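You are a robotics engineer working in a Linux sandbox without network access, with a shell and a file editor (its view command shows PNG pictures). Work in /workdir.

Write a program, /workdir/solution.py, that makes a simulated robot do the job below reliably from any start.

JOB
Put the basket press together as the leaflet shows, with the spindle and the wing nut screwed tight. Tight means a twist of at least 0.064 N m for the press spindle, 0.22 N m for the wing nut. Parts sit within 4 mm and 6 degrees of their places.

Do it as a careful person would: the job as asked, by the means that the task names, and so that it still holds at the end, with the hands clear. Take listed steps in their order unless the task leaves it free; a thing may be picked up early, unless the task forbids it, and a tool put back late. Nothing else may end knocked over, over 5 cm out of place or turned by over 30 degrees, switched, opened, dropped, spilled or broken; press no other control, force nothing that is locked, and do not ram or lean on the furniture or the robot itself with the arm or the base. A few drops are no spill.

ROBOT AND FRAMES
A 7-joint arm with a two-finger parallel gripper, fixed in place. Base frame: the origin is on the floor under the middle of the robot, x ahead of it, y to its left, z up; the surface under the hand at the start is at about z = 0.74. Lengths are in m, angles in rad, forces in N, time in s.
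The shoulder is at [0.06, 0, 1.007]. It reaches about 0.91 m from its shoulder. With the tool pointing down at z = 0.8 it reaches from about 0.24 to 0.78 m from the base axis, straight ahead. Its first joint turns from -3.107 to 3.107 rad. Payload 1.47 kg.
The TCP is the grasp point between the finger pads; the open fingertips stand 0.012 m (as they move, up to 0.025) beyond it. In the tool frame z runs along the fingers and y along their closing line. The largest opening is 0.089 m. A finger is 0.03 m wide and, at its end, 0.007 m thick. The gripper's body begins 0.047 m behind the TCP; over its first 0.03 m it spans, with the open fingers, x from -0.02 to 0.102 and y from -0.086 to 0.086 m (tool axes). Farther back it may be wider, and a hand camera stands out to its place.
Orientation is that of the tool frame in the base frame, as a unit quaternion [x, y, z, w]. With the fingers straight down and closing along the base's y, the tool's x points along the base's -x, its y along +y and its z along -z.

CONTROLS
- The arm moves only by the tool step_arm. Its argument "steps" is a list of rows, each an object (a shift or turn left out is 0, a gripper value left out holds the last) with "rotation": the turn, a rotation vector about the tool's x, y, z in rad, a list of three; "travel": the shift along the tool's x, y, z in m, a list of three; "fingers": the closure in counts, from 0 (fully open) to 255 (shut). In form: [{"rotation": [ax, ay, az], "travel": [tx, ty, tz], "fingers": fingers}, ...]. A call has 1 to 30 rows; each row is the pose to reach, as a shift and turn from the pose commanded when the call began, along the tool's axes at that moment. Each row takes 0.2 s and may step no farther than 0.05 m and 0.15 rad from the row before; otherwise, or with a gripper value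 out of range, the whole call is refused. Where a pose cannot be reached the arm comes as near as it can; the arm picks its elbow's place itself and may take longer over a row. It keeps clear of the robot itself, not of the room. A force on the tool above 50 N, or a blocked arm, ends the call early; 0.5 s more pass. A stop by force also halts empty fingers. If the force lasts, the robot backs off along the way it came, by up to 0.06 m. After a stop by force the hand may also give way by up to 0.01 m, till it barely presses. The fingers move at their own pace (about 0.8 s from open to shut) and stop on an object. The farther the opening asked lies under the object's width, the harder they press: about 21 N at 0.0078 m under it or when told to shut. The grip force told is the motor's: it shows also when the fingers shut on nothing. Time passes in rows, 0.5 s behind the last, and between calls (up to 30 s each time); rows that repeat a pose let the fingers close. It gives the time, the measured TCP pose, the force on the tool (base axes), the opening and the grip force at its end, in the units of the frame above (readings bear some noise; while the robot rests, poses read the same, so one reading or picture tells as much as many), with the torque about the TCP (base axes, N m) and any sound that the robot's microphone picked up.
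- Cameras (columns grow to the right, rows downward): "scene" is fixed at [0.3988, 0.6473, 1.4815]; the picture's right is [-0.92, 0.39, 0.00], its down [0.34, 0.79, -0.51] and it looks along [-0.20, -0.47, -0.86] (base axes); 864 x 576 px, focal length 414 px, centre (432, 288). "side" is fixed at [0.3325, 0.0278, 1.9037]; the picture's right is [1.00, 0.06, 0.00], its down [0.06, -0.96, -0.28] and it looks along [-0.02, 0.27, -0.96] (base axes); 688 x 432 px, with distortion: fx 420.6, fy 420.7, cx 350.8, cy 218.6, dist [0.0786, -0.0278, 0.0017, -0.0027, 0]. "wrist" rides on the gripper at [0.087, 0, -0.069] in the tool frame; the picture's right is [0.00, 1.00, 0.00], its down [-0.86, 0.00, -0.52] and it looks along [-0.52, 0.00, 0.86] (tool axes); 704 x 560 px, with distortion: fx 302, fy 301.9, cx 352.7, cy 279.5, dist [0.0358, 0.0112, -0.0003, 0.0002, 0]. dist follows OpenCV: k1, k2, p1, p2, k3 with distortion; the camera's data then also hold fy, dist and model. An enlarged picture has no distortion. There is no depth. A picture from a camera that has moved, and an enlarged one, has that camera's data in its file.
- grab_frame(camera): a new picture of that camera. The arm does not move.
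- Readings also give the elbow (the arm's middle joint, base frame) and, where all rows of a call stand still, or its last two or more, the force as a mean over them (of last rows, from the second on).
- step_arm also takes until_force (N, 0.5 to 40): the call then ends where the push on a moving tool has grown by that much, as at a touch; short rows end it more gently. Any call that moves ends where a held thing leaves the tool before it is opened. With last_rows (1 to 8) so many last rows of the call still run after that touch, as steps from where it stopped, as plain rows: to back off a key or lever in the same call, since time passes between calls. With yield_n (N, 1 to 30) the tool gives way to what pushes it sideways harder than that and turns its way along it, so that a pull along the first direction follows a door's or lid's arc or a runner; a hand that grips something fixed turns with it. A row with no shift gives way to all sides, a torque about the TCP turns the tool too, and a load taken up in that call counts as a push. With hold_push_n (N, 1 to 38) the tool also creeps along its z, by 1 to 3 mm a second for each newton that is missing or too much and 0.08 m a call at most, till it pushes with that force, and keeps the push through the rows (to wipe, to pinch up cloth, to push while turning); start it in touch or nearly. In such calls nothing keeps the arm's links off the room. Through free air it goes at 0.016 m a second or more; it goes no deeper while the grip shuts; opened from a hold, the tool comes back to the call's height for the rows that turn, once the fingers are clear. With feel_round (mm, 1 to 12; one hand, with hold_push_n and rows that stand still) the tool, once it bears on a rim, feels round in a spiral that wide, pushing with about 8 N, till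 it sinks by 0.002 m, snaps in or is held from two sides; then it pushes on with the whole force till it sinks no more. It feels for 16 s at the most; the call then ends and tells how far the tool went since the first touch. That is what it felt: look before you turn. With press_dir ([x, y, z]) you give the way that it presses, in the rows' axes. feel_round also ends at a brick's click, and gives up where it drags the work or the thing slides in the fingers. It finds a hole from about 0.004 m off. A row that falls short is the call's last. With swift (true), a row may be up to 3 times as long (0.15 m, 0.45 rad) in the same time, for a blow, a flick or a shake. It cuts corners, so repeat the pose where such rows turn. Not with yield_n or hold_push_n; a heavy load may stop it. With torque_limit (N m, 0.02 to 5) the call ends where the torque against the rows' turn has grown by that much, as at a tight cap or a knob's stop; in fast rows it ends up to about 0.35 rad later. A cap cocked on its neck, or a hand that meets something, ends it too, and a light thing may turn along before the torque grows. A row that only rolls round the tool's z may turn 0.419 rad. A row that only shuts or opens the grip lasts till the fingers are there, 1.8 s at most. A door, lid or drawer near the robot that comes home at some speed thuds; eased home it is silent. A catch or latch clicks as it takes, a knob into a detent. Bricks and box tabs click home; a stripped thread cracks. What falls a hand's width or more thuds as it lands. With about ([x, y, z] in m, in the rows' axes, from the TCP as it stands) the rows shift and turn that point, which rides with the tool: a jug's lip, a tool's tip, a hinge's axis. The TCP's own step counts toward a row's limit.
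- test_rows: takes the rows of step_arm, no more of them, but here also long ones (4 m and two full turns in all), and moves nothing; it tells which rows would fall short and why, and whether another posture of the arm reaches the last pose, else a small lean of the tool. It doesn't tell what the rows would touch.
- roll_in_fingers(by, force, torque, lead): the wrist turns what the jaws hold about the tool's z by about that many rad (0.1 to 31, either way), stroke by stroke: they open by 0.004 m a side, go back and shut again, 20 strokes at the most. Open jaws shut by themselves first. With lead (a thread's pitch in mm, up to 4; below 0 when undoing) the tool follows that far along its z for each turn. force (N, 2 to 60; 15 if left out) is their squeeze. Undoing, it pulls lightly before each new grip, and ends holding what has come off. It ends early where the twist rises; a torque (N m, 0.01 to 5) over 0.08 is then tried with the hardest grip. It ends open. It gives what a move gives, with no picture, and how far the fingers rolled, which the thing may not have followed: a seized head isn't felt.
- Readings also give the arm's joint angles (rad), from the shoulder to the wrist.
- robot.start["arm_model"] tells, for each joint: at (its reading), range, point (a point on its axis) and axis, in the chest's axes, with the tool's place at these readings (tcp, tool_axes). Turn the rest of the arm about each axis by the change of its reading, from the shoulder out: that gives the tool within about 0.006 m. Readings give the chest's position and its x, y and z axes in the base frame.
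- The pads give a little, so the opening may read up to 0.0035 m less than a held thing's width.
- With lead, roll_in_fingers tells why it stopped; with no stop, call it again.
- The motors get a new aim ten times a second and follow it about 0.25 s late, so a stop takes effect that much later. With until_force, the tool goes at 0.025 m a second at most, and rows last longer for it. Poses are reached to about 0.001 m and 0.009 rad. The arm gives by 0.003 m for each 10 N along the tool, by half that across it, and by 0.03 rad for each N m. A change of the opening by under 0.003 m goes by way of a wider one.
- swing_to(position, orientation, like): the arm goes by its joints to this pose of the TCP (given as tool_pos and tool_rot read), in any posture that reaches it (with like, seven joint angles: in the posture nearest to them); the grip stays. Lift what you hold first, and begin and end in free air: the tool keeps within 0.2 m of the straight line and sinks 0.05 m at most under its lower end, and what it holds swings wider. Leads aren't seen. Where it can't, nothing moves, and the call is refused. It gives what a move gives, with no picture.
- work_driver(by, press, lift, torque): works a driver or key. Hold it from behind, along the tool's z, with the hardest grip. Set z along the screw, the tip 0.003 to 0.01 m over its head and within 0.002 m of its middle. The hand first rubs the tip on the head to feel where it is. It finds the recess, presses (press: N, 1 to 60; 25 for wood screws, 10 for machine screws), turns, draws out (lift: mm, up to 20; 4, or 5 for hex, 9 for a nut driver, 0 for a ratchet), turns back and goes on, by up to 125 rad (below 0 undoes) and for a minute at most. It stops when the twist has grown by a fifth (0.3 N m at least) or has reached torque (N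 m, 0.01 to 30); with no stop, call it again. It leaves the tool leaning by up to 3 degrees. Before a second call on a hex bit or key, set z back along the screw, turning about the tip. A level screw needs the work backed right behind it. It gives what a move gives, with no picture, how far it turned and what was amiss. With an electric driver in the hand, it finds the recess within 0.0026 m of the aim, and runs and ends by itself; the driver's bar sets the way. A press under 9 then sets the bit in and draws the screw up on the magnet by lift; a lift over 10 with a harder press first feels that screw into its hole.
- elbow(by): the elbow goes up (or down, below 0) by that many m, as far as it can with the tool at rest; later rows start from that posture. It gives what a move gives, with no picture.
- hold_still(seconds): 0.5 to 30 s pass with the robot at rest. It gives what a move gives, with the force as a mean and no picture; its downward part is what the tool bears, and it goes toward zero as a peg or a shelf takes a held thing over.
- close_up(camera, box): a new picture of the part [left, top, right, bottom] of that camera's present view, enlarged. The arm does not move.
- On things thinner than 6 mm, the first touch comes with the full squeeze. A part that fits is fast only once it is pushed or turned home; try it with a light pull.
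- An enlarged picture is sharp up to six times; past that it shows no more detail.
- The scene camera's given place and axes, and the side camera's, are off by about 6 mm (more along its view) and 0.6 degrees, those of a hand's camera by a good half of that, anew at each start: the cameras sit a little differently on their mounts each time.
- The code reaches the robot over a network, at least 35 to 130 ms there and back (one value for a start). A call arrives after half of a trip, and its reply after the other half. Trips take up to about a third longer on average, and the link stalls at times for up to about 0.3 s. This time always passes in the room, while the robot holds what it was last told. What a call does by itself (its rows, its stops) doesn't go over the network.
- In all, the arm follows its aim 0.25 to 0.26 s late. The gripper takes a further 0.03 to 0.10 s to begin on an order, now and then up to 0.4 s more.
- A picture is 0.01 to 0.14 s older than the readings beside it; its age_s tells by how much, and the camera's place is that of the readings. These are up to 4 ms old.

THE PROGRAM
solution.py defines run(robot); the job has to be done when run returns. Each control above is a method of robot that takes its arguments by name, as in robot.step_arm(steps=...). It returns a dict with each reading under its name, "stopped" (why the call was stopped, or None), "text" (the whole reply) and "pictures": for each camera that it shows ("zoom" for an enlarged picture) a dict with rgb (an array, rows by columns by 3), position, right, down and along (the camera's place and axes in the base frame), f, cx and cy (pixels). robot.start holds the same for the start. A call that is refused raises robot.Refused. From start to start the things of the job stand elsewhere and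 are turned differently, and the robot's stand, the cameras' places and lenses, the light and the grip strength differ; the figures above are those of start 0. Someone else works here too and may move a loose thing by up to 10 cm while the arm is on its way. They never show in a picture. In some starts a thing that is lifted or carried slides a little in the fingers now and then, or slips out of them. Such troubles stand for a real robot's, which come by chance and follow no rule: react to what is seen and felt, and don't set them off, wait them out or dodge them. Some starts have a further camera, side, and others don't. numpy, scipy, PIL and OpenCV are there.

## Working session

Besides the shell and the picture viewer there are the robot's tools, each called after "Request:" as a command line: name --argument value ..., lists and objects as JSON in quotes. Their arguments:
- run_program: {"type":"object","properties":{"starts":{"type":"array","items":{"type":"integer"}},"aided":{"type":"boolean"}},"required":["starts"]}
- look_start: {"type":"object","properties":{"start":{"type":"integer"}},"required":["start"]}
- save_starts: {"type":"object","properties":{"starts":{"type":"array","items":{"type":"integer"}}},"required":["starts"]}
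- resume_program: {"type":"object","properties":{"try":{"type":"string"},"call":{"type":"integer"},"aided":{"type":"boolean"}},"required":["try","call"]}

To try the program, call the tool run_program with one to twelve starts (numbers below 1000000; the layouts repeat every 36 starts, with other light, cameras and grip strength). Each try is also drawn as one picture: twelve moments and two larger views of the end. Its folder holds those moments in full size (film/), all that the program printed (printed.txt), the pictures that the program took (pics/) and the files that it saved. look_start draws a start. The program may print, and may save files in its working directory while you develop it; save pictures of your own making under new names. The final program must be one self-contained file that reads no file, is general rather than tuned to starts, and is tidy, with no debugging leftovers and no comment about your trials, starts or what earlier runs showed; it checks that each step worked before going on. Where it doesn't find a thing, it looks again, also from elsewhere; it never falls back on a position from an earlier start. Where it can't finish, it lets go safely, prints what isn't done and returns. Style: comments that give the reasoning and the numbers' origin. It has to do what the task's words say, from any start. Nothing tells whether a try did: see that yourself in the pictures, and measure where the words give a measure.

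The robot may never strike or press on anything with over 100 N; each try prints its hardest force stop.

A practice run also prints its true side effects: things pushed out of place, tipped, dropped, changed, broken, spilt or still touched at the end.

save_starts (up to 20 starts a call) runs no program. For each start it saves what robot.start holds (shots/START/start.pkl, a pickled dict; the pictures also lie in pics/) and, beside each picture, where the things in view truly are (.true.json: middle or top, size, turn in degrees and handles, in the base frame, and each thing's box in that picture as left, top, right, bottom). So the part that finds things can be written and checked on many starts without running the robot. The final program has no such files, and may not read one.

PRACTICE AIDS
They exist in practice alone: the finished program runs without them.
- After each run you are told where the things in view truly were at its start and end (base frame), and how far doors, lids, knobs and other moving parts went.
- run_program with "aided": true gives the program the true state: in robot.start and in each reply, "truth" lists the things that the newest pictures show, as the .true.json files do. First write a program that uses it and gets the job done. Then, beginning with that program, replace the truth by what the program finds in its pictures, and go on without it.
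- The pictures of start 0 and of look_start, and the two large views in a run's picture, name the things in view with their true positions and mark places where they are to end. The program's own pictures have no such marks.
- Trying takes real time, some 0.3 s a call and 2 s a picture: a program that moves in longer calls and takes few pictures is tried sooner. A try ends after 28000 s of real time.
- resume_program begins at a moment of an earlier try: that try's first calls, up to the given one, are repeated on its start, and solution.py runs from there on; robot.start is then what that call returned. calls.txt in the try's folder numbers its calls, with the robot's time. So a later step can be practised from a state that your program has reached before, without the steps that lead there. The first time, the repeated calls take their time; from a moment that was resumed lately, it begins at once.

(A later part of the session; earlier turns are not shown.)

```bash
cd /workdir/dev/src; cat 40_bench.py 50_arm.py
```

```text
# ---------------------------------------------------------------------------
# What stands where
# ---------------------------------------------------------------------------

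class Thing:
    """A part, the rack or the stand.

    seat is its pose in its base (a thing, the arm, or None for the table), depth how far it sticks in there.
    """

    def __init__(self, name, shape):
        self.name, self.shape = name, shape
        self.tried = []                # the tool's poses with which it was to be taken, since it last was
        self.put(None)

    @property
    def known(self):
        return self.seat is not None and (not isinstance(self.base, Thing) or self.base.known)

    @property
    def pose(self):
        return self.seat if self.base is None else self.base.pose @ self.seat

    @property
    def middle(self):
        return apply(self.pose, self.shape.height / 2 * UP)

    def put(self, seat, base=None, depth=0.0):
        self.seat, self.base, self.depth = seat, base, depth


SEATED_PLAY = [0.0015, 0.0015, 0.003, 0.03, 0.03, 0.03]        # how far a part in its seat may well be off
VOXEL = 5 * CELL


def by_shoulder(shape, T, views):
    """A fallen stave looks alike from both ends but for its shoulder: turn T to where that shows."""
    edges = shape.edges
    marks = edges[(edges[:, 2] > shape.height - 0.001) & (abs(edges[:, 0] + 0.044) < 0.0055)]
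    shifts = np.outer(np.linspace(-0.002, 0.002, 9), T[:3, 0])
    ends = [T, T @ spin(PI)]
    scores = [sum(agreement(view, moved(marks, end), shifts, 0).sum(1) for view in views).max() for end in ends]
    log('ends', len(marks), len(views), *scores)  #dev
    return ends[np.argmax(scores)]


def by_taper(T, views):
    """A fallen spindle looks alike from both ends but for its taper: turn T so. views show the end ahead and the other."""
    shifts = np.array(list(itertools.product(*[spaced(-0.008, 0.008, 0.00025)] * 2, [0])))
    ends = [T @ spin(angle) @ pose((SPINDLE_LENGTH / 2, 0, FALLEN_SPINDLE.height / 2)) for angle in (0, PI)]
    ahead, behind = (np.subtract(*(agreement(view, moved(spindle_end(taper), end), shifts, 0).mean(1).max()
                                   for taper in (TAPER, CHAMFER))) for end, view in zip(ends, views))
    log('taper', ahead, behind)  #dev
    return T @ spin(PI * (ahead > behind))


def ways_to_lie(thing):
    """The shapes that a thing may have on the table. The spindle can't stand by itself."""
    standing = thing.shape.standing
    return [shape for shape in (standing, *FALLEN) if shape.standing is standing and shape is not SPINDLE]


class Bench:
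    """All that is known of the table: the kit, and the room that other things take up."""

    def __init__(self):
        self.pan, self.rack, self.stand = Thing('pan', PAN), Thing('rack', RACK), Thing('stand', STAND)
        self.disc, self.hoop = Thing('drain disc', DISC), Thing('hoop', HOOP)
        self.follower, self.spindle = Thing('follower', FOLLOWER), Thing('spindle', SPINDLE)
        self.washer, self.nut = Thing('washer', WASHER), Thing('wing nut', NUT)
        self.blocks = [Thing('block', BLOCK) for _ in range(2)]
        self.staves = [Thing('stave', STAVE) for _ in RACK_HOLES]
        for stave, hole in zip(self.staves, RACK_HOLES):
            stave.put(pose((*hole, RACK_FLOOR)), self.rack, RACK_TOP - RACK_FLOOR)
        self.spindle.put(pose(STAND_FLOOR * UP), self.stand, STAND_TOP - STAND_FLOOR)
        # Large things first: once they are found, their colour can't be taken for a smaller one's.
        self.things = [self.pan, self.rack, self.follower, self.stand, self.hoop, self.disc, self.nut, self.washer,
                       *self.blocks, self.spindle, *self.staves]
        self.tint = self.table = self.room = None

    def within(self, thing):
        return [other for other in self.things if other.base is thing]

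    def solids(self, *but):
        return joined(thing.shape.solids.at(thing.pose) for thing in self.things
                      if thing.known and thing not in but and thing.base not in but)

    def whole(self, thing):
        """The shape of a thing with all that it holds."""
        shape = copy.copy(thing.shape)
        for part in self.within(thing):
            shape.solids = shape.solids + part.shape.solids.at(part.seat)
            shape.edges = np.vstack([shape.edges, moved(part.shape.edges, part.seat)])
            shape.flanks = [*shape.flanks, *(flank + part.seat[2, 3] * np.array([0, 1, 0, 1])
                                             for flank in part.shape.flanks)]
        return shape

    def fit(self, thing, T, views, within, rise=0.0):
        """The best pose near T of a thing that stands on the table, and its support."""
        shape, others = self.whole(thing), self.solids(thing)
        seen = edges_in(views, shape, T, others)
        views = [view for view, _ in sorted(seen, key=lambda pair: -len(pair[1]) * pair[0].scale(T[:3, 3]))[:3]]
        turns = shape.period / 2 if thing is self.nut else min(within / shape.radius, shape.period / 2)
        T = search(shape, T, views, others, [within, within, 0, 0, 0, turns])
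        if rise:
            T = search(shape, T, views, others, [0.006, 0.006, rise, 0, 0, 0])
        free = [0.004, 0.004, rise, 0, 0, turns]
        if shape.standing is STAVE and thing.shape in FALLEN:
            T = by_shoulder(shape, refine(shape, T, views, others, free)[0], views)
        return refine(shape, T, views, others, free)

    def fit_held(self, thing, view, hold):
        """The pose of a held part that reaches so far into the fingers, and its support.

        Between the pads it can slide down and swing about the closing line; the nut can also turn on its hub.
        A slide toward the camera would hardly show, so none is looked for.
        """
        T, shape, others = view.tool @ thing.seat, thing.shape, self.solids(thing)
        jaws, swing = upright(view.pinch, np.arctan2(view.tool[1, 1], view.tool[0, 1]) - PI / 2), 0.3
        if thing is self.nut:
            T, swing = search(shape, T, [view], others, [0, 0, 0, 0, 0, 0.6], T), 0.6
        slid = search(shape, T, [view], others, [0, 0, (-hold, 0.008), 0, 0, 0], jaws, 0.001)
        swung = search(shape, T, [view], others, [0, 0, (-hold, 0.008), 0, swing, 0], jaws)
        swung = search(shape, swung, [view], others, [0, 0, 0.004, 0, 0.04, 0], jaws, 0.001)
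        return likeliest([refine(shape, start, [view], others, [0.001, 0.001, 0.003, 0.01, 0.05, 0.01], jaws, 0.002)
                          for start in (T, slid, swung)], 0.03)

    def fit_seated(self, thing, views, turns=0.0):
        """The pose of a part that was set into its seat, and its support. It may have stuck higher up, or askew."""
        T, shape, others = thing.pose, thing.shape, self.solids(thing)
        T = search(shape, T, views, others, [0, 0, 0, 0, 0, turns])
        stuck = search(shape, T, views, others, [0, 0, (0.004, np.clip(thing.depth, 0.02, 0.06)), 0, 0, 0], step=0.001)
        askew = search(shape, T, views, others, [0, 0, (0.002, 0.02), 0.14, 0.14, 0])
        return likeliest([refine(shape, start, views, others, SEATED_PLAY) for start in (T, stuck, askew)], 0.06)

    def by_spout(self, T, views):
        """The pan looks the same every 30 degrees but for its spout: turn T to where that shows red."""
        spout = list(itertools.product((0.112, 0.118), (-0.008, 0, 0.008), [0.052]))
        return max((T @ spin(k * PI / 6) for k in range(12)), key=lambda T: sum(
            sample(colours_of(view, self.tint)['red'], view.pixels(apply(T, spout))).sum() for view in views))

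    def likely(self):
        """Weights for the map's cells within reach: once the table is known, what seems to lie off it counts for less."""
        within = np.hypot(MAP_X[:, None] - SHOULDER[0], MAP_Y) < 0.98
        if self.table is None:
            return within
        top = cv2.morphologyEx((self.table > 0).astype('u1'), cv2.MORPH_CLOSE, np.ones((5, 5)))
        return within * cv2.resize(0.5 + 0.5 * top, (len(MAP_Y), len(MAP_X)))

    def best_match(self, thing, views):
        """The likeliest pose of a thing all over these views and its support; None and 0 if nothing will do."""
        others, best, most = self.solids(thing), (None, 0), 0
        # It can't be where a heavy thing is; a light one it may have pushed aside.
        heavy = joined(one.shape.solids.at(one.pose) for one in (self.pan, self.rack, self.stand)
                       if one.known and one is not thing)
        for score, T in candidates(thing.shape, views, self.tint, others, self.likely()):
            T, support = self.fit(thing, T, views, 0.01)
            if thing is self.pan:
                T = search(PAN, T, views, others, [0.002, 0.002, 0, 0, 0, PI / 12])
                T, support = self.fit(thing, self.by_spout(T, views), views, 0.004)
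            log('cand', round(thing.shape.height, 3), score, support, T[:2, 3], yaw_of(T)) if thing.shape.standing in (STAVE, SPINDLE) and support > 0.3 else None  #dev
            if support > thing.shape.sure and support + score > most and heavy.gap(thing.shape.solids.at(T)) > -0.004:
                best, most = (T, support), support + score
        return best

    def alike(self, thing, shape):
        """The solids of the other things that have this shape's colour; brown is a kind of wood."""
        return joined(other.shape.solids.at(other.pose) for other in self.things if other is not thing
                      and shape.colour in (other.shape.colour, other.shape.colour.replace('brown', 'wood')))

    def patches(self, thing, views, last):
        """Points to look closely at: where the thing last was, and where a view shows a patch of its colour."""
        found = [match for shape in ways_to_lie(thing) for view in views
                 for match in candidates(shape, [view], self.tint, self.alike(thing, shape), self.likely())]
        points = [last]
        for _, T in sorted(found, key=lambda match: 0.7 * apart(match[1], pose(last)) - match[0]):
            if polar(T[:3, 3])[0] < 0.85 and all(apart(T, pose(other)) > 0.08 for other in points):
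                points.append(T[:3, 3])
        return points

    def stain(self, thing, views, point):
        """Voxels round a point, and how well the thing's colour bears out that it is there: 1, 0 for unseen, -2 for no."""
        shape, across = thing.shape.standing, np.arange(-0.14, 0.14, GRAIN)
        voxels = np.stack(np.meshgrid(point[0] + across, point[1] + across, TABLE + 0.12 + across, indexing='ij'), -1)
        slabs, stain = voxels.reshape(len(voxels), -1, 3), 0
        for view in views:
            colours = colours_of(view, self.tint)
            seen = colours['seen'] * ~view.mask(self.alike(thing, shape), 2)
            own = np.maximum(colours[shape.colour], colours['rough'] * (shape.colour == 'bright'))     # steel in shade
            stain += sample((3 * own - 2) * seen, view.pixels(slabs)) / len(views)
        # It can't be in another thing, unless in a hole of the rack.
        for solids, value in (self.solids(thing), -2), (RACK.solids.at(self.rack.pose), 0):
            stain[np.array([solids.near(slab, 0).distance(slab) for slab in slabs]) < -0.001] = value
        return voxels, np.where(slabs[..., 2] < TABLE - 0.001, -2, stain).reshape(voxels.shape[:3])

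    def best_anyhow(self, thing, views, point):
        """Like best_match, for a part in any attitude that these views show from near, round this point."""
        shape, others, best, most = thing.shape.standing, self.solids(thing), (None, 0), -np.inf
        middle = pose(shape.height / 2 * UP)
        for score, guess in guesses(shape, views, *self.stain(thing, views, point)):
            for T in guess, guess @ pose(shape.height * UP, FLIP):         # colour hardly tells its ends apart
                tilts = [0.005 / max(shape.radius, shape.height / 2)] * 2 + [0.005 / shape.radius * bool(shape.period)]
                for ranges in [0.002, 0.002, 0.012, 0, 0, 0], [0.004] * 3 + tilts:
                    T = search(shape, T, views, others, ranges, T @ middle)
                T, support = refine(shape, T, views, others, [0.003] * 3 + tilts, T @ middle)
                height = shape.solids.lowest(T) - TABLE
                rests = height > -0.003 and min(others.gap(shape.solids.at(T)), height) < 0.006
                merit = score + support + 0.07 * T[2, 2]                   # it was carried upright
                log('anyhow', support, score, rests, T[:3, 3], np.degrees(lean_of(T))) if support > 0.3 else None  #dev
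                if rests and support > shape.sure and merit > most:
                    best, most = (T, support), merit
        return best

    def spot(self, thing, views, point=None):
        """Look for a thing on the table, standing or fallen, and round point for one that lies anyhow.

        Sets its shape and pose and tells whether it was found.
        """
        before, matches = thing.shape, []
        for shape in ways_to_lie(thing):
            thing.shape = shape
            matches.append((shape, *self.best_match(thing, views)))
        shape, T, support = max(matches, key=lambda match: match[2])
        if point is not None:
            anyhow = self.best_anyhow(thing, views, point)
            if anyhow[1] > support + 0.06:
                shape, (T, support) = shape.standing, anyhow
        thing.shape = shape if support else before
        if support:
            thing.put(T)
        return support > 0

    def calibrate(self, views):
        """How the camera sits on its mount: so that views from all sides agree on the pan."""
        first, marks = self.pan.pose, PAN.edges[::12, :3]
        fits = [(view, *self.fit(self.pan, first, [view], 0.02, rise=0.016)) for view in views]
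        fits = [(view, view.pixels(apply(T, marks))) for view, T, support in fits if support > SURE]
        if len(fits) < 4:
            return None

        def placed(x):
            return first @ upright((x[6], x[7], 0), x[8])

        def misses(x):
            for view in views:
                view.correct(x[:6])
            return np.concatenate([view.pixels(apply(placed(x), marks)) - pixels for view, pixels in fits]).ravel()

        x = least_squares(misses, np.zeros(9), x_scale=0.01, loss='soft_l1').x
        error = x[:6].copy()
        T, support = refine(PAN, placed(x), [view for view, _ in fits], Solids(), [0.003, 0.003, 0, 0, 0, 0.03],
                            error=error)
        for view in views:
            view.correct(error)
        self.pan.put(self.by_spout(T, views))
        return error if support > SURE else None

    def take_tint(self, views):
        """The table's tint, from all round the pan."""
        around = apply(self.pan.pose, np.vstack([circle(radius, 0)[:, :3] for radius in (0.14, 0.16, 0.18)]))
        pixels = [(view, view.pixels(around)) for view in views]
        self.tint = np.median(np.vstack([sample(view.image, u)[view.shows(u), 1:] for view, u in pixels]), 0)
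        for view in views:
            view.colours = None

    def map_room(self, views):
        """Whatever stands on the table and is no part of the kit: the room through which no view sees either."""
        kit = self.solids()
        heights = TABLE + np.arange(0.005, 0.45, VOXEL)
        voxels = np.stack(np.meshgrid(MAP_X[::5], MAP_Y[::5], heights, indexing='ij'), -1)
        free, seen = False, False
        for view in views:
            colours = colours_of(view, self.tint)
            table = cv2.medianBlur((colours['bare'] > 0.5).astype('u1'), 9)      # drops seams and grain
            clear = np.maximum(table, view.mask(kit, int(0.012 * view.scale(self.pan.pose[:3, 3]))) * colours['seen'])
            pixels = view.pixels(voxels.reshape(len(voxels), -1, 3))
            free = free | (sample(clear.astype('f4'), pixels) > 0.5).reshape(voxels.shape[:3])
            seen = seen | (sample(colours['seen'], view.pixels(voxels[:, :, 0])) > 0.5)
        bare = map_of(views, self.tint, 'bare', TABLE, kit)[::5, ::5] > 0.5
        _, labels = cv2.connectedComponents(cv2.morphologyEx(bare.astype('u1'), cv2.MORPH_OPEN, np.ones((3, 3))))
        cells = np.argwhere(labels == np.bincount(labels[labels > 0]).argmax())
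        top = np.zeros(bare.shape, 'u1')
        cv2.fillConvexPoly(top, cv2.boxPoints(cv2.minAreaRect(cells[:, ::-1].astype('f4'))).round().astype('i4'), 1)
        # The outermost 4 cm are left out, lest the floor beyond the edge be taken for a thing on the table.
        taken = np.logical_and.accumulate(~free, 2) & (seen & (distance_transform_edt(top) * VOXEL > 0.04))[..., None]
        self.room = (distance_transform_edt(~taken) - 0.5) * VOXEL
        self.table = distance_transform_edt(top * free[..., 0]) * VOXEL

    def room_at(self, points):
        """How far these points are from things that are no part of the kit."""
        return map_coordinates(self.room, ((points - [MAP_X[0], MAP_Y[0], TABLE + 0.005]) / VOXEL).T,
                               order=1, mode='nearest')


# ---------------------------------------------------------------------------
# Moving
# ---------------------------------------------------------------------------

LEAST_SLACK = 0.008     # a fully stretched arm is clumsy
MOST_ROLL = 2.3         # of the hand against the arm: the last joint's 3.1 rad, less what the elbow's swing takes
MOST_LEAN = 1.1


class Mishap(Exception):
    """A step went wrong; it may be tried again."""


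def eased(T, pivot):
    """T, or if the arm can't reach that, T leaning outward about pivot (tool frame) till it can."""
    frame = upright(apply(T, pivot), polar(T[:3, 3])[1])
    for _ in range(100):
        if slack(T) >= LEAST_SLACK:
            break
        T = nudged(T, np.r_[0, 0, 0, 0, -0.008, 0], frame)
    return T


def straight(A, B):
    """Poses close together on the straight way from A to B."""
    step = np.r_[(inverse(A) @ B)[:3, 3], rotvec(inverse(A) @ B)]
    count = int(max(length(step[:3]) / 0.001, length(step[3:]) / 0.01)) + 1
    return [nudged(A, step * k / count, A) for k in range(1, count + 1)]


def swung(corners, pitch):
    """Poses about pitch apart on the way through these corners that the arm's joints like best."""
    path = [corners[0]]
    for a, b in zip(*(map(to_joint_like, some) for some in (corners, corners[1:]))):
        count = int(max(length((b - a)[:3] * [1, max(a[0], b[0]), 1]), 0.25 * length((b - a)[3:])) / pitch) + 1
        path += [from_joint_like(c) for c in np.linspace(a, b, count + 1)[1:]]
    return path


class Arm:
    def __init__(self, robot):
        self.robot = robot
        self.error = np.zeros(6)       # how the camera sits on its mount
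        self.bias = np.zeros(3)        # of the pose readings against the camera's place, by which all is measured
        self.pivot = np.zeros(3)       # the foot of what is held, in the tool frame
        self.read(robot.start)

    def read(self, reply):
        self.reply, self.width = reply, reply['gripper_width']
        self.told = pose(reply['tool_pos'], Rotation.from_quat(reply['tool_rot']).as_matrix())

    def call(self, control, **arguments):
        """Use a control that gives readings. Tells why the call was stopped, if it was."""
        try:
            self.read(getattr(self.robot, control)(**arguments))
        except self.robot.Refused as refusal:
            raise Mishap(str(refusal)) from refusal
        return self.reply.get('stopped')

    @property
    def pose(self):
        return shifted(self.told, self.bias)

    def step(self, rows, **how):
        """Rows as poses in the tool frame."""
        steps = [dict(travel=row[:3, 3].tolist(), rotation=rotvec(row).tolist()) for row in rows]
        return self.call('step_arm', steps=steps, **how)

    def follow(self, path, pace=0.045, **how):
        """Go along a path of close poses, in rows as long as pace and the robot allow."""
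        while path:
            path, rows = [T for A, B in zip([self.pose, *path], path) for T in straight(A, B)], [self.pose]
            while path and len(rows) <= 30:
                T = path.pop(0)
                if not path or not close(rows[-1], path[0], pace, 0.135):
                    rows.append(T)
            if self.step([inverse(rows[0]) @ T for T in rows[1:]], **how):
                return self.reply['stopped']
            if not close(rows[-1], self.pose, 0.015, 0.08):
                return 'the arm fell short'
        return None

    def line(self, *corners, pace=0.02, **how):
        path = [T for A, B in zip((self.pose, *corners), corners) for T in straight(A, B)]
        return self.follow([eased(T, self.pivot) for T in path], pace, **how)

    def lift(self, by, **how):
        return self.line(shifted(self.pose, by * UP), **how)

    def settle(self, T):
        """A move ends 1 to 3 mm off; go after what is left."""
        for _ in range(3):
            left = inverse(self.pose) @ eased(T, self.pivot)
            if length(apply(left, self.pivot) - self.pivot) < 0.0005 and length(rotvec(left)) < 0.006:
                break
            self.line(T)

    def roll(self, angle, lead=0.0, pace=0.41, **how):
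        """Turn about the tool's own z, which may go 0.419 rad a row, and advance by lead for each turn."""
        angles = np.linspace(0, angle, int(abs(angle) / pace) + 2)[1:]
        return self.step([upright(lead * one / (2 * PI) * UP, one) for one in angles], **how)

    def unwind(self):
        """Turn the last joint back to the middle of its range."""
        return self.roll(-self.reply['joint angles'][6])

    def pushing(self, force):
        """The arguments that make a move push straight down with this force."""
        return dict(hold_push_n=force, press_dir=(-self.pose[2, :3]).tolist())

    def press(self, force, **how):
        """Push straight down for a second."""
        return self.step([np.eye(4)] * 5, **self.pushing(force), **how)

    def fingers(self, width):
        counts = int(round(255 * (1 - np.clip(width / OPEN, 0, 1))))
        self.call('step_arm', steps=[dict(fingers=counts)])

    def untangle(self, empty):
        """A wrist that is bent backward may come forward by half a turn of the forearm, and then meets its stop.

        So an empty hand is brought back to the usual posture by the joints, high above everything; a hand
        that holds something only when it has come to that.
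        """
        joints = self.reply['joint angles']
        if (any if empty else all)([abs(joints[4]) > PI / 2, joints[5] < 0.2]):
            self.lift(max(0.01, 1.17 - self.pose[2, 3]))
            heading = polar(self.pose[:3, 3])[1]
            T = hand_pose(cartesian(0.5, heading, 1.2), heading)
            log('swing from', np.array(joints), np.array(self.reply['joint angles']))  #dev
            self.call('swing_to', position=T[:3, 3].tolist(), orientation=Rotation.from_matrix(T[:3, :3]).as_quat().tolist(),
                      like=[heading, 0, 0, 1.6, 0, 1.6, 0])
            log('swung to', np.array(self.reply['joint angles']), self.reply['stopped'])  #dev

    def raise_elbow(self):
        """The arm lets its elbow drift aside, which uses up the wrist's roll and brings the forearm low."""
        if forearm_line(self.pose)[-1, 2] - self.reply['elbow'][2] > 0.025:
            self.call('elbow', by=0.3)

    def look(self, points=None):
        """A picture of the wrist camera, enlarged round these points, or whole."""
        low, high = np.zeros(2), np.array(PICTURE, float)
        if points is not None:
            local = apply(inverse(self.pose @ MOUNT), points)
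            pixels = np.clip(local[:, :2] / np.maximum(local[:, 2:], 0.02) * FOCUS + high / 2, low, high)
            size = high * np.clip(((np.ptp(pixels, axis=0) + 60) / high).max(), 0.4, 1)
            low = np.clip((pixels.min(0) + pixels.max(0) - size) / 2, 0, high - size)
            high = low + size
        reply = self.robot.close_up(camera='wrist', box=[int(edge) for edge in (*low, *high)])
        view = View(reply['pictures']['zoom'], self.width, self.error)
        self.bias = view.tool[:3, 3] - self.told[:3, 3]
        return view
```

```bash
cd /workdir/dev/src; cat 60_plan.py
```

```text
# ---------------------------------------------------------------------------
# Choosing grips and ways
# ---------------------------------------------------------------------------

# seat: the tool in the part's frame; width: of the part there; opening: of the jaws beforehand;
# skew: how the part will turn as the jaws close; cost: how much worse it is than the part's best grips.
Grip = collections.namedtuple('Grip', 'seat width opening skew cost', defaults=[np.eye(4), 0.0])
# seat: the part in the frame of base (None: the table); depth: from so far above its seat something guides it;
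# short: it may be let go so far above its seat, and slides down the rest.
Goal = collections.namedtuple('Goal', 'base seat depth short', defaults=[0.0, 0.0])

LET_GO = 0.007      # by so much the jaws open to let go: more than the pads' give, less than the staves' spacing

STRIDE = 0.025      # between the poses at which a way is checked
RISES = 0, 0.015, 0.04, 0.08       # the heights at which the hand's way down to a part is checked

ALL_ROUND = np.arange(24) * PI / 12
TILTS = np.radians([0, 4, 8, 14, 20, 28, 36, 44, 52, 60])
ALL_TILTS = *TILTS, *-TILTS[1:6]       # the other way, the camera soon meets the table


def grips_at(xy, yaws, width, floor, tilts=ALL_TILTS, play=0.009, cost=0.0):
    """Grips with the pads on the part at xy, and the fingers' lowest corner at floor above its underside.

    The pads are set by a point 11 mm behind the fingertips, so that a leaning hand too has the part
    well within them. play is the room on each side before they close.
    """
    grips = []
    for yaw, tilt in itertools.product(yaws, tilts):
        T = hand_pose((*xy, floor + 0.011 * np.cos(tilt) + 0.015 * abs(np.sin(tilt))), yaw, tilt)
        grips.append(Grip(T @ pose((0.011 - fingertip(width)) * UP), width, width + 2 * play, cost=cost))
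    return grips


def wall_grips(radius, width, floor):
    """Grips across a round wall; its curve adds to the width that flat pads meet."""
    return [grip for angle in ALL_ROUND for grip in grips_at(
        radius * level(angle)[:2], [angle - PI / 2, angle + PI / 2], width + 0.015 ** 2 / (2 * radius), floor)]


def raising_grips(shape):
    """For a fallen part: aslant, so that the hand leans the other way once it stands; mid-way, lest it swing."""
    ways = [(0, [0.65, 0.78, 0.9])]
    if shape.standing is STAVE:        # from this side, the long spindle would point at the camera and hide its foot
        ways.append((PI, [-0.49]))
    # The more aslant, the lower the camera is once the part stands, and the worse it judges where the foot is.
    return [grip for x in (0, -0.015) for yaw, tilts in ways for tilt in tilts
            for grip in grips_at((x, 0), [yaw], shape.width, 0.002, [tilt], play=0.007, cost=0.3 * (tilt > 0.8))]


# Each part is taken as low as the fingers may go, both where it stands and where it belongs.
GRIPS = {
    DISC: grips_at((0, 0), ALL_ROUND, 0.028, 0.005),
    # Low down, the fingers' links pass a neighbour only if they are set off from it; between two they must stay above.
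    STAVE: [grip for x, floor, cost in ((0.004, 0.048, 0), (-0.004, 0.048, 0), (0, 0.069, 0.4))
            for grip in grips_at((x, 0), [0, PI], 0.012, floor, cost=cost)],
    # By an ear; with the ring behind the fingers, the camera sees little of it.
    HOOP: [grip for ear, yaw, cost in ((-1, 0, 0), (1, PI, 0), (-1, PI, 0.5), (1, 0, 0.5))
           for grip in grips_at((ear * 0.0865, 0), [yaw], 0.014, 0.002, cost=cost)],
    FOLLOWER: grips_at((0, 0), ALL_ROUND, 0.042, 0.054),
    SPINDLE: grips_at((0, 0), ALL_ROUND, 0.016, 0.14),
    BLOCK: grips_at((0, 0), ALL_ROUND, 0.052, 0.003),
    WASHER: grips_at((0, 0), ALL_ROUND, 0.038, 0.002),
    # Higher up than might be: the nearer the pads are to its mouth, the more a small miss of the spindle tips it.
    NUT: grips_at((0, 0), [0, PI], 0.030, 0.012),
    **{shape: raising_grips(shape) for shape in FALLEN},
}
# Good enough to bring a part to a better place, though not to fit it.
FETCHING = {
    **{shape: [grip for x in (0, -0.02, 0.02, -0.04, 0.04)
               for grip in grips_at((x, 0), [0, PI], shape.width, 0.002, play=0.005, cost=10 * abs(x))] for shape in FALLEN},
    HOOP: wall_grips(0.0667, 0.003, 0.002),
    NUT: [grip._replace(opening=OPEN, skew=spin(skew), cost=0.1 * abs(skew))
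          for grip in GRIPS[NUT] for skew in (-0.9, -0.6, -0.3, 0.3, 0.6, 0.9)],
}
# No grips, but the lower corner of the shut fingertips on the disc's plate: that reaches 4 cm farther than for its hub.
DRAGGING = [Grip(hand_pose(-0.044 * level(yaw) + 0.005 * UP, yaw, tilt) @ pose((0.015, 0, -fingertip(0))), 0, 0)
            for yaw in ALL_ROUND for tilt in TILTS[-4:]]


def across(width, *heights):
    return [(z * UP, level(angle), width) for z in heights for angle in ALL_ROUND[:12]]


def through(radius, height):
    return [(radius * level(angle) + height / 2 * UP, UP, height) for angle in ALL_ROUND[::2]]


# For a part that has fallen anyhow: where it can be pinched (point, direction, width), ...
PINCHES = {
    DISC: across(0.028, 0.016) + through(0.04, 0.003),
    STAVE: [(z * UP, level(angle), width) for z in (0.015, 0.035, 0.055, 0.075, 0.09)
            for angle, width in ((0, 0.022), (PI / 2, 0.012))],
    HOOP: [(0.0667 * level(angle) + 0.0075 * UP, level(angle), 0.0047) for angle in ALL_ROUND] + through(0.0675, 0.015),
    FOLLOWER: across(0.042, 0.04, 0.062) + through(0.044, 0.016),
    SPINDLE: across(0.016, 0.025, 0.06, 0.1, 0.135, 0.17),
    BLOCK: across(0.052, 0.011) + through(0.017, 0.022),
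    WASHER: across(0.038, 0.006) + through(0.012, 0.012),
    # On its side, the nut can be pinched only by that half of the hub which lies above the wings.
    NUT: across(0.030, 0.018) + [((0, y, 0.016), level(0), 0.028) for y in (-0.008, 0.008)],
}
# ... and which of its sides may face up when it is laid down.
UPS = {DISC: [UP], FOLLOWER: [UP], NUT: [UP], HOOP: [UP, -UP], BLOCK: [UP, -UP], WASHER: [UP, -UP],
       STAVE: [level(angle) for angle in ALL_ROUND[::6]], SPINDLE: [level(angle) for angle in ALL_ROUND]}


def any_grips(shape, T):
    """Grips from above for a part at T. The jaws may meet it 20 degrees askew, since they will turn it square."""
    standing = T @ shape.rest
    # How far from the pad's middle line, and how far behind the fingertips, the pinch may be.
    spots = [(0, 0.011), (0, 0.006), (0, 0.003), *itertools.product((-0.012, -0.007, 0.007, 0.012), (0.011, 0.006))]
    for (point, direction, width), side, askew in itertools.product(PINCHES[shape.standing], (1, -1), (0, 0.35)):
        x, y, z = side * standing[:3, :3] @ direction
        slope = np.arcsin(np.clip(z, -1, 1))
        if not askew <= abs(slope) < askew + 0.45:
            continue
        square, met = (inverse(T) @ hand_pose(apply(standing, point), np.arctan2(y, x) + PI / 2) @ pose(R=turn(0, -angle))
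                       for angle in (slope, slope - np.sign(slope) * askew))
        for tilt, (aside, deep) in itertools.product(ALL_TILTS, spots):
            yield Grip(square @ pose(R=turn(1, tilt)) @ pose((aside, 0, deep - fingertip(width))), width,
                       width + 0.009 + 0.025 * askew, met @ inverse(square), askew + 15 * abs(aside) + 30 * (0.011 - deep))


def pose_of(goal):
    return goal.seat if goal.base is None else goal.base.pose @ goal.seat


def strain(T, rise):
    """How ill it suits the arm to work at T and up to rise above it; infinite if it can't."""
    lean, roll = PI - lean_of(T), abs(roll_of(T))
    spare = min(slack(T), slack(shifted(T, rise * UP)))
    if spare < LEAST_SLACK or roll > MOST_ROLL or lean > MOST_LEAN or polar(wrist_of(T))[0] < 0.12:
        return np.inf
    return lean + 0.03 * roll ** 2 + 0.1 * ramp(-spare, -0.025, -LEAST_SLACK)


def clearances(bench, kit, hand, T):
    """How far the hand at T and the forearm keep from the kit, and from other things."""
    hand, forearm = hand.at(T), forearm_line(T)
    return (min(kit.gap(hand), kit.distance(forearm).min() - 0.06, forearm[:, 2].min() - TABLE - 0.055),
            min(bench.room_at(hand.skin).min(), bench.room_at(forearm).min() - 0.06))


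def way_to(bench, kit, hand, pivot, start, end, laden):
    """Corners of a way up, across and down: the lowest on which all keeps well clear, if need be nearer the robot."""
    # No way can keep farther from other things than its ends do.
    allowed = np.array([0, max(0, 0.035 - min(clearances(bench, kit, hand, T)[1] for T in (start, end)))])

    def clear(T, floor=TABLE):
        T = eased(T, pivot)
        return min(*(allowed + clearances(bench, kit, hand, T)), hand.lowest(T) - floor)

    best, most, lowest = None, -np.inf, max(start[2, 3], end[2, 3])
    for top, inward in itertools.product(lowest + np.arange(0, max(0.01, 1.2 - lowest), STRIDE), (0, 0.06, 0.13)):
        a, b = (to_joint_like(at_height(T, top)) for T in (start, end))
        corners = [a + share * (b - a) for share in (0, 0.15, 0.85, 1)]
        for corner in corners[1:3]:
            corner[0] = min(corner[0], max(0.4, corner[0] - inward))
        across, least = swung([from_joint_like(corner) for corner in corners], STRIDE), np.inf
        for T in across:
            least = min(least, clear(T))
            if least < most + 0.003:
                break
        else:
            best, most = across, least
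        if most > 0.018:
            break
    if laden:
        # A part that is carried low has not far to fall: climb only for what is in the way, a stride ahead, at 45 degrees.
        heights, top = [start[2, 3]], best[0][2, 3]
        for T in best:
            heights.append(next((z for z in np.arange(heights[-1], top, 0.01)
                                 if clear(at_height(T, z), TABLE + 0.02) > STRIDE), top))
        ahead = np.r_[heights[2:], top]
        best = [at_height(T, (ahead[k:] - STRIDE * np.arange(len(ahead) - k)).max()) for k, T in enumerate(best)]
    return [start, *best, end]


def free_spots(bench, thing, keep_off=None, rests=(np.eye(4),)):
    """Goals on bare table for a part in one of these attitudes, as far from all else and as easy to reach as may be."""
    kit = bench.solids(thing)
    body = 0.7 * length(apply(rests[0], thing.shape.solids.skin)[:, :2]).max()     # ears and wings can be turned aside
    cells = np.stack(np.meshgrid(MAP_X[::5], MAP_Y[::5], [TABLE], indexing='ij'), -1)[bench.table > body + 0.025, 0]
    reach = length(cells[:, :2] - SHOULDER[:2])
    room = np.minimum(kit.distance(cells + 0.01 * UP), bench.room_at(cells)) - body
    score = np.minimum(room, 0.1) - 0.5 * np.maximum(reach - 0.6, 0)
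    usable = (reach > 0.33) & (reach < 0.74) & (room > 0.012)
    if keep_off:
        usable &= length(cells - keep_off.pose[:3, 3]) > 0.25       # so far back even a leaning hand passes above
    spots = []
    while len(spots) < 6 and usable.any():
        spots.append(cells[np.where(usable, score, -np.inf).argmax()])
        usable &= length(cells - spots[-1]) > 0.05
    seats = [upright(spot, yaw) @ rest for spot in spots for yaw in ALL_ROUND[::2] for rest in rests]
    return [Goal(None, seat) for seat in seats if kit.gap(thing.shape.solids.at(seat)) > 0.008]


class Plan:
    """Chooses how to move a part, as things stand or as if some were not there."""

    def __init__(self, bench, thing, *absent):
        self.bench, self.thing, self.kit = bench, thing, bench.solids(thing, *absent)
        self.known = {}

    def once(self, function, T, *more):
        key = (function, np.round(T, 4).tobytes(), *more)
            self.known[key] = function(T, *more)

    def crowding(self, T, width):
        """How tight it is for the hand to come down to T; infinite if it would touch the kit or the table.

        Other things are known only roughly, so they make a pose dear but never rule it out.
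        """
        hand, gap, room = HAND + finger_solids(round(width, 3)), np.inf, np.inf
        if HAND.lowest(T) < TABLE + 0.008 or hand.lowest(T) < TABLE - 0.001:
            return np.inf
        for rise in RISES:
            gap, room = np.minimum((gap, room), clearances(self.bench, self.kit, hand, shifted(T, rise * UP)))
            if gap < 0.001:
                return np.inf
        return 0.6 * ramp(-gap, -0.012, 0) ** 2 + 3 * ramp(-room, -0.03, 0.03) ** 2

    def taking(self, start, grip):
        """The tool's pose for this grip, and its cost, which is higher if just that was tried in vain."""
        T = pose_of(start) @ grip.skew @ grip.seat
        return T, strain(T, start.depth) + grip.cost + 0.5 * sum(close(T, other, 0.008, 0.2) for other in self.thing.tried)

    def best(self, start, grips, goals, suits=lambda goal: True):
        """The grip and the goal that suit the arm best, or None if none will do. Without a start, the part is held."""
        options, places = [], [shifted(pose_of(goal), goal.short * UP) for goal in goals]
        for grip in grips:
            take, first = self.taking(start, grip) if start else (None, 0)
            if first < np.inf:
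                options += [(first + self.once(strain, place @ grip.seat, goal.depth - goal.short), grip, take, k)
                            for k, (goal, place) in enumerate(zip(goals, places))]
        best, least, suited = None, np.inf, functools.lru_cache(None)(lambda k: suits(goals[k]))
        for cost, grip, take, k in sorted(options, key=lambda option: option[0]):
            if cost >= least:
                break
            if start:
                cost += self.once(self.crowding, take, grip.opening)
            if cost < least:
                cost += self.once(self.crowding, places[k] @ grip.seat, grip.width + LET_GO)
            if cost < least and suited(k):
                best, least = (grip, goals[k]), cost
        return best

    def can_take(self, place):
        shape = self.thing.shape
        return self.best(place, GRIPS[shape] + FETCHING.get(shape, []), [place])

    def holders(self):
        """The free places in the stand or the rack for a part of this kind."""
        bench, shape = self.bench, self.thing.shape
        if shape.standing is SPINDLE:
            goals = [Goal(bench.stand, upright(STAND_FLOOR * UP, yaw), STAND_TOP - STAND_FLOOR) for yaw in ALL_ROUND]
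        else:
            holes = [upright((*hole, RACK_FLOOR), yaw) for hole in RACK_HOLES for yaw in (0, PI)]
            goals = [Goal(bench.rack, hole, RACK_TOP - RACK_FLOOR) for hole in holes
                     if all(apart(hole, other.seat) > 0.01 for other in bench.within(bench.rack))]
        return [goal._replace(seat=goal.seat @ inverse(shape.rest)) for goal in goals]

    def stopovers(self):
        """Places where the part can be set down, to take it anew."""
        return self.holders() if self.thing.shape in (STAVE, SPINDLE) else free_spots(self.bench, self.thing)

    def resorts(self, holders):
        """Lists of places to set the part down in any attitude, the best first.

        These are its holders, if asked for, and then bare table, ever farther short of flat: the rest it tips by itself.
        """
        shape, R = self.thing.shape, self.thing.pose[:3, :3]
        if holders and shape in (STAVE, SPINDLE):
            yield self.holders()
        ups = sorted((R @ shape.rest[:3, :3] @ up for up in UPS[shape.standing]), key=lambda up: -up[2])[:4]
        for short in (0, 0.25, 0.5, 0.8)[:3 if shape is NUT else 4]:       # from 0.7 rad on, the nut would fall over
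            rests = []
            for up in ups:
                T = pose(R=Rotation.from_rotvec(max(0, np.arccos(np.clip(up[2], -1, 1)) - short)
                                                * level(np.arctan2(-up[0], up[1]))).as_matrix() @ R)
                skin = apply(T, shape.solids.skin)
                rests.append(shifted(T, -np.r_[skin[:, :2].mean(0), skin[:, 2].min()]))
            yield free_spots(self.bench, self.thing, rests=rests)

    def dragging(self, start):
        """How to slide the disc in to where the hand can reach its hub, if it lies farther off."""
        distance, heading = polar(start.seat[:3, 3])
        seats = [shifted(start.seat, (0.85 - distance) * level(heading + aside)) for aside in (0, 0.4, -0.4)]
        return distance > 0.86 and self.best(start, DRAGGING, [
            Goal(None, seat) for seat in seats if self.kit.gap(DISC.solids.at(seat)) > 0.003])

    def first_leg(self, goals):
        """A grip and one of these goals; or, where no grip serves both ends, a place on the way to change it."""
        thing, grips = self.thing, GRIPS[self.thing.shape]
        start = Goal(thing.base, thing.seat, thing.depth)
        if thing.base is None and lean_of(thing.pose) > 0.1:
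            return None
        if thing.shape in FALLEN:          # it is stood up in its holder first
            goals = self.holders()

        def helps(stop):
            return not close(pose_of(stop), thing.pose, 0.02, 0.2) and self.best(stop, grips, goals)

        return (self.best(start, grips, goals)
                or self.best(start, grips + FETCHING.get(thing.shape, []), self.stopovers(), helps)
                or thing.shape is DISC and self.dragging(start))

    def last_resort(self):
        """Any grip that the part's attitude allows, and a place where it will rest so that it can be taken anew."""
        thing, start = self.thing, Goal(self.thing.base, self.thing.seat, self.thing.depth)
        own = thing.shape.solids.at(thing.pose)
        options = sorted(((*self.taking(start, grip), grip) for grip in any_grips(thing.shape, thing.pose)),
                         key=lambda option: option[1])

        @functools.lru_cache(None)
        def meets_only_the_pinch(k):
            T, _, grip = options[k]
            opened, shut = HAND + finger_solids(round(grip.opening, 3)), finger_solids(round(grip.width + 0.002, 3))
            return (opened.lowest(T) > TABLE + 0.0015 and own.gap(shut.at(thing.pose @ grip.seat)) > 0
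                    and all(own.gap(opened.at(shifted(T, rise * UP))) > 0.001 for rise in RISES))

        for goals in self.resorts(holders=lean_of(thing.pose) < 0.6):          # else its ends may be mistaken
            best, least = None, np.inf
            for k, (T, cost, grip) in enumerate(options):
                if cost < least and meets_only_the_pinch(k):
                    cost += self.once(self.crowding, T, grip.opening)
                    leg = cost < least and self.best(None, [grip], goals)
                    if leg:
                        best, least = leg, cost
            if best:
                return best
        return None
```

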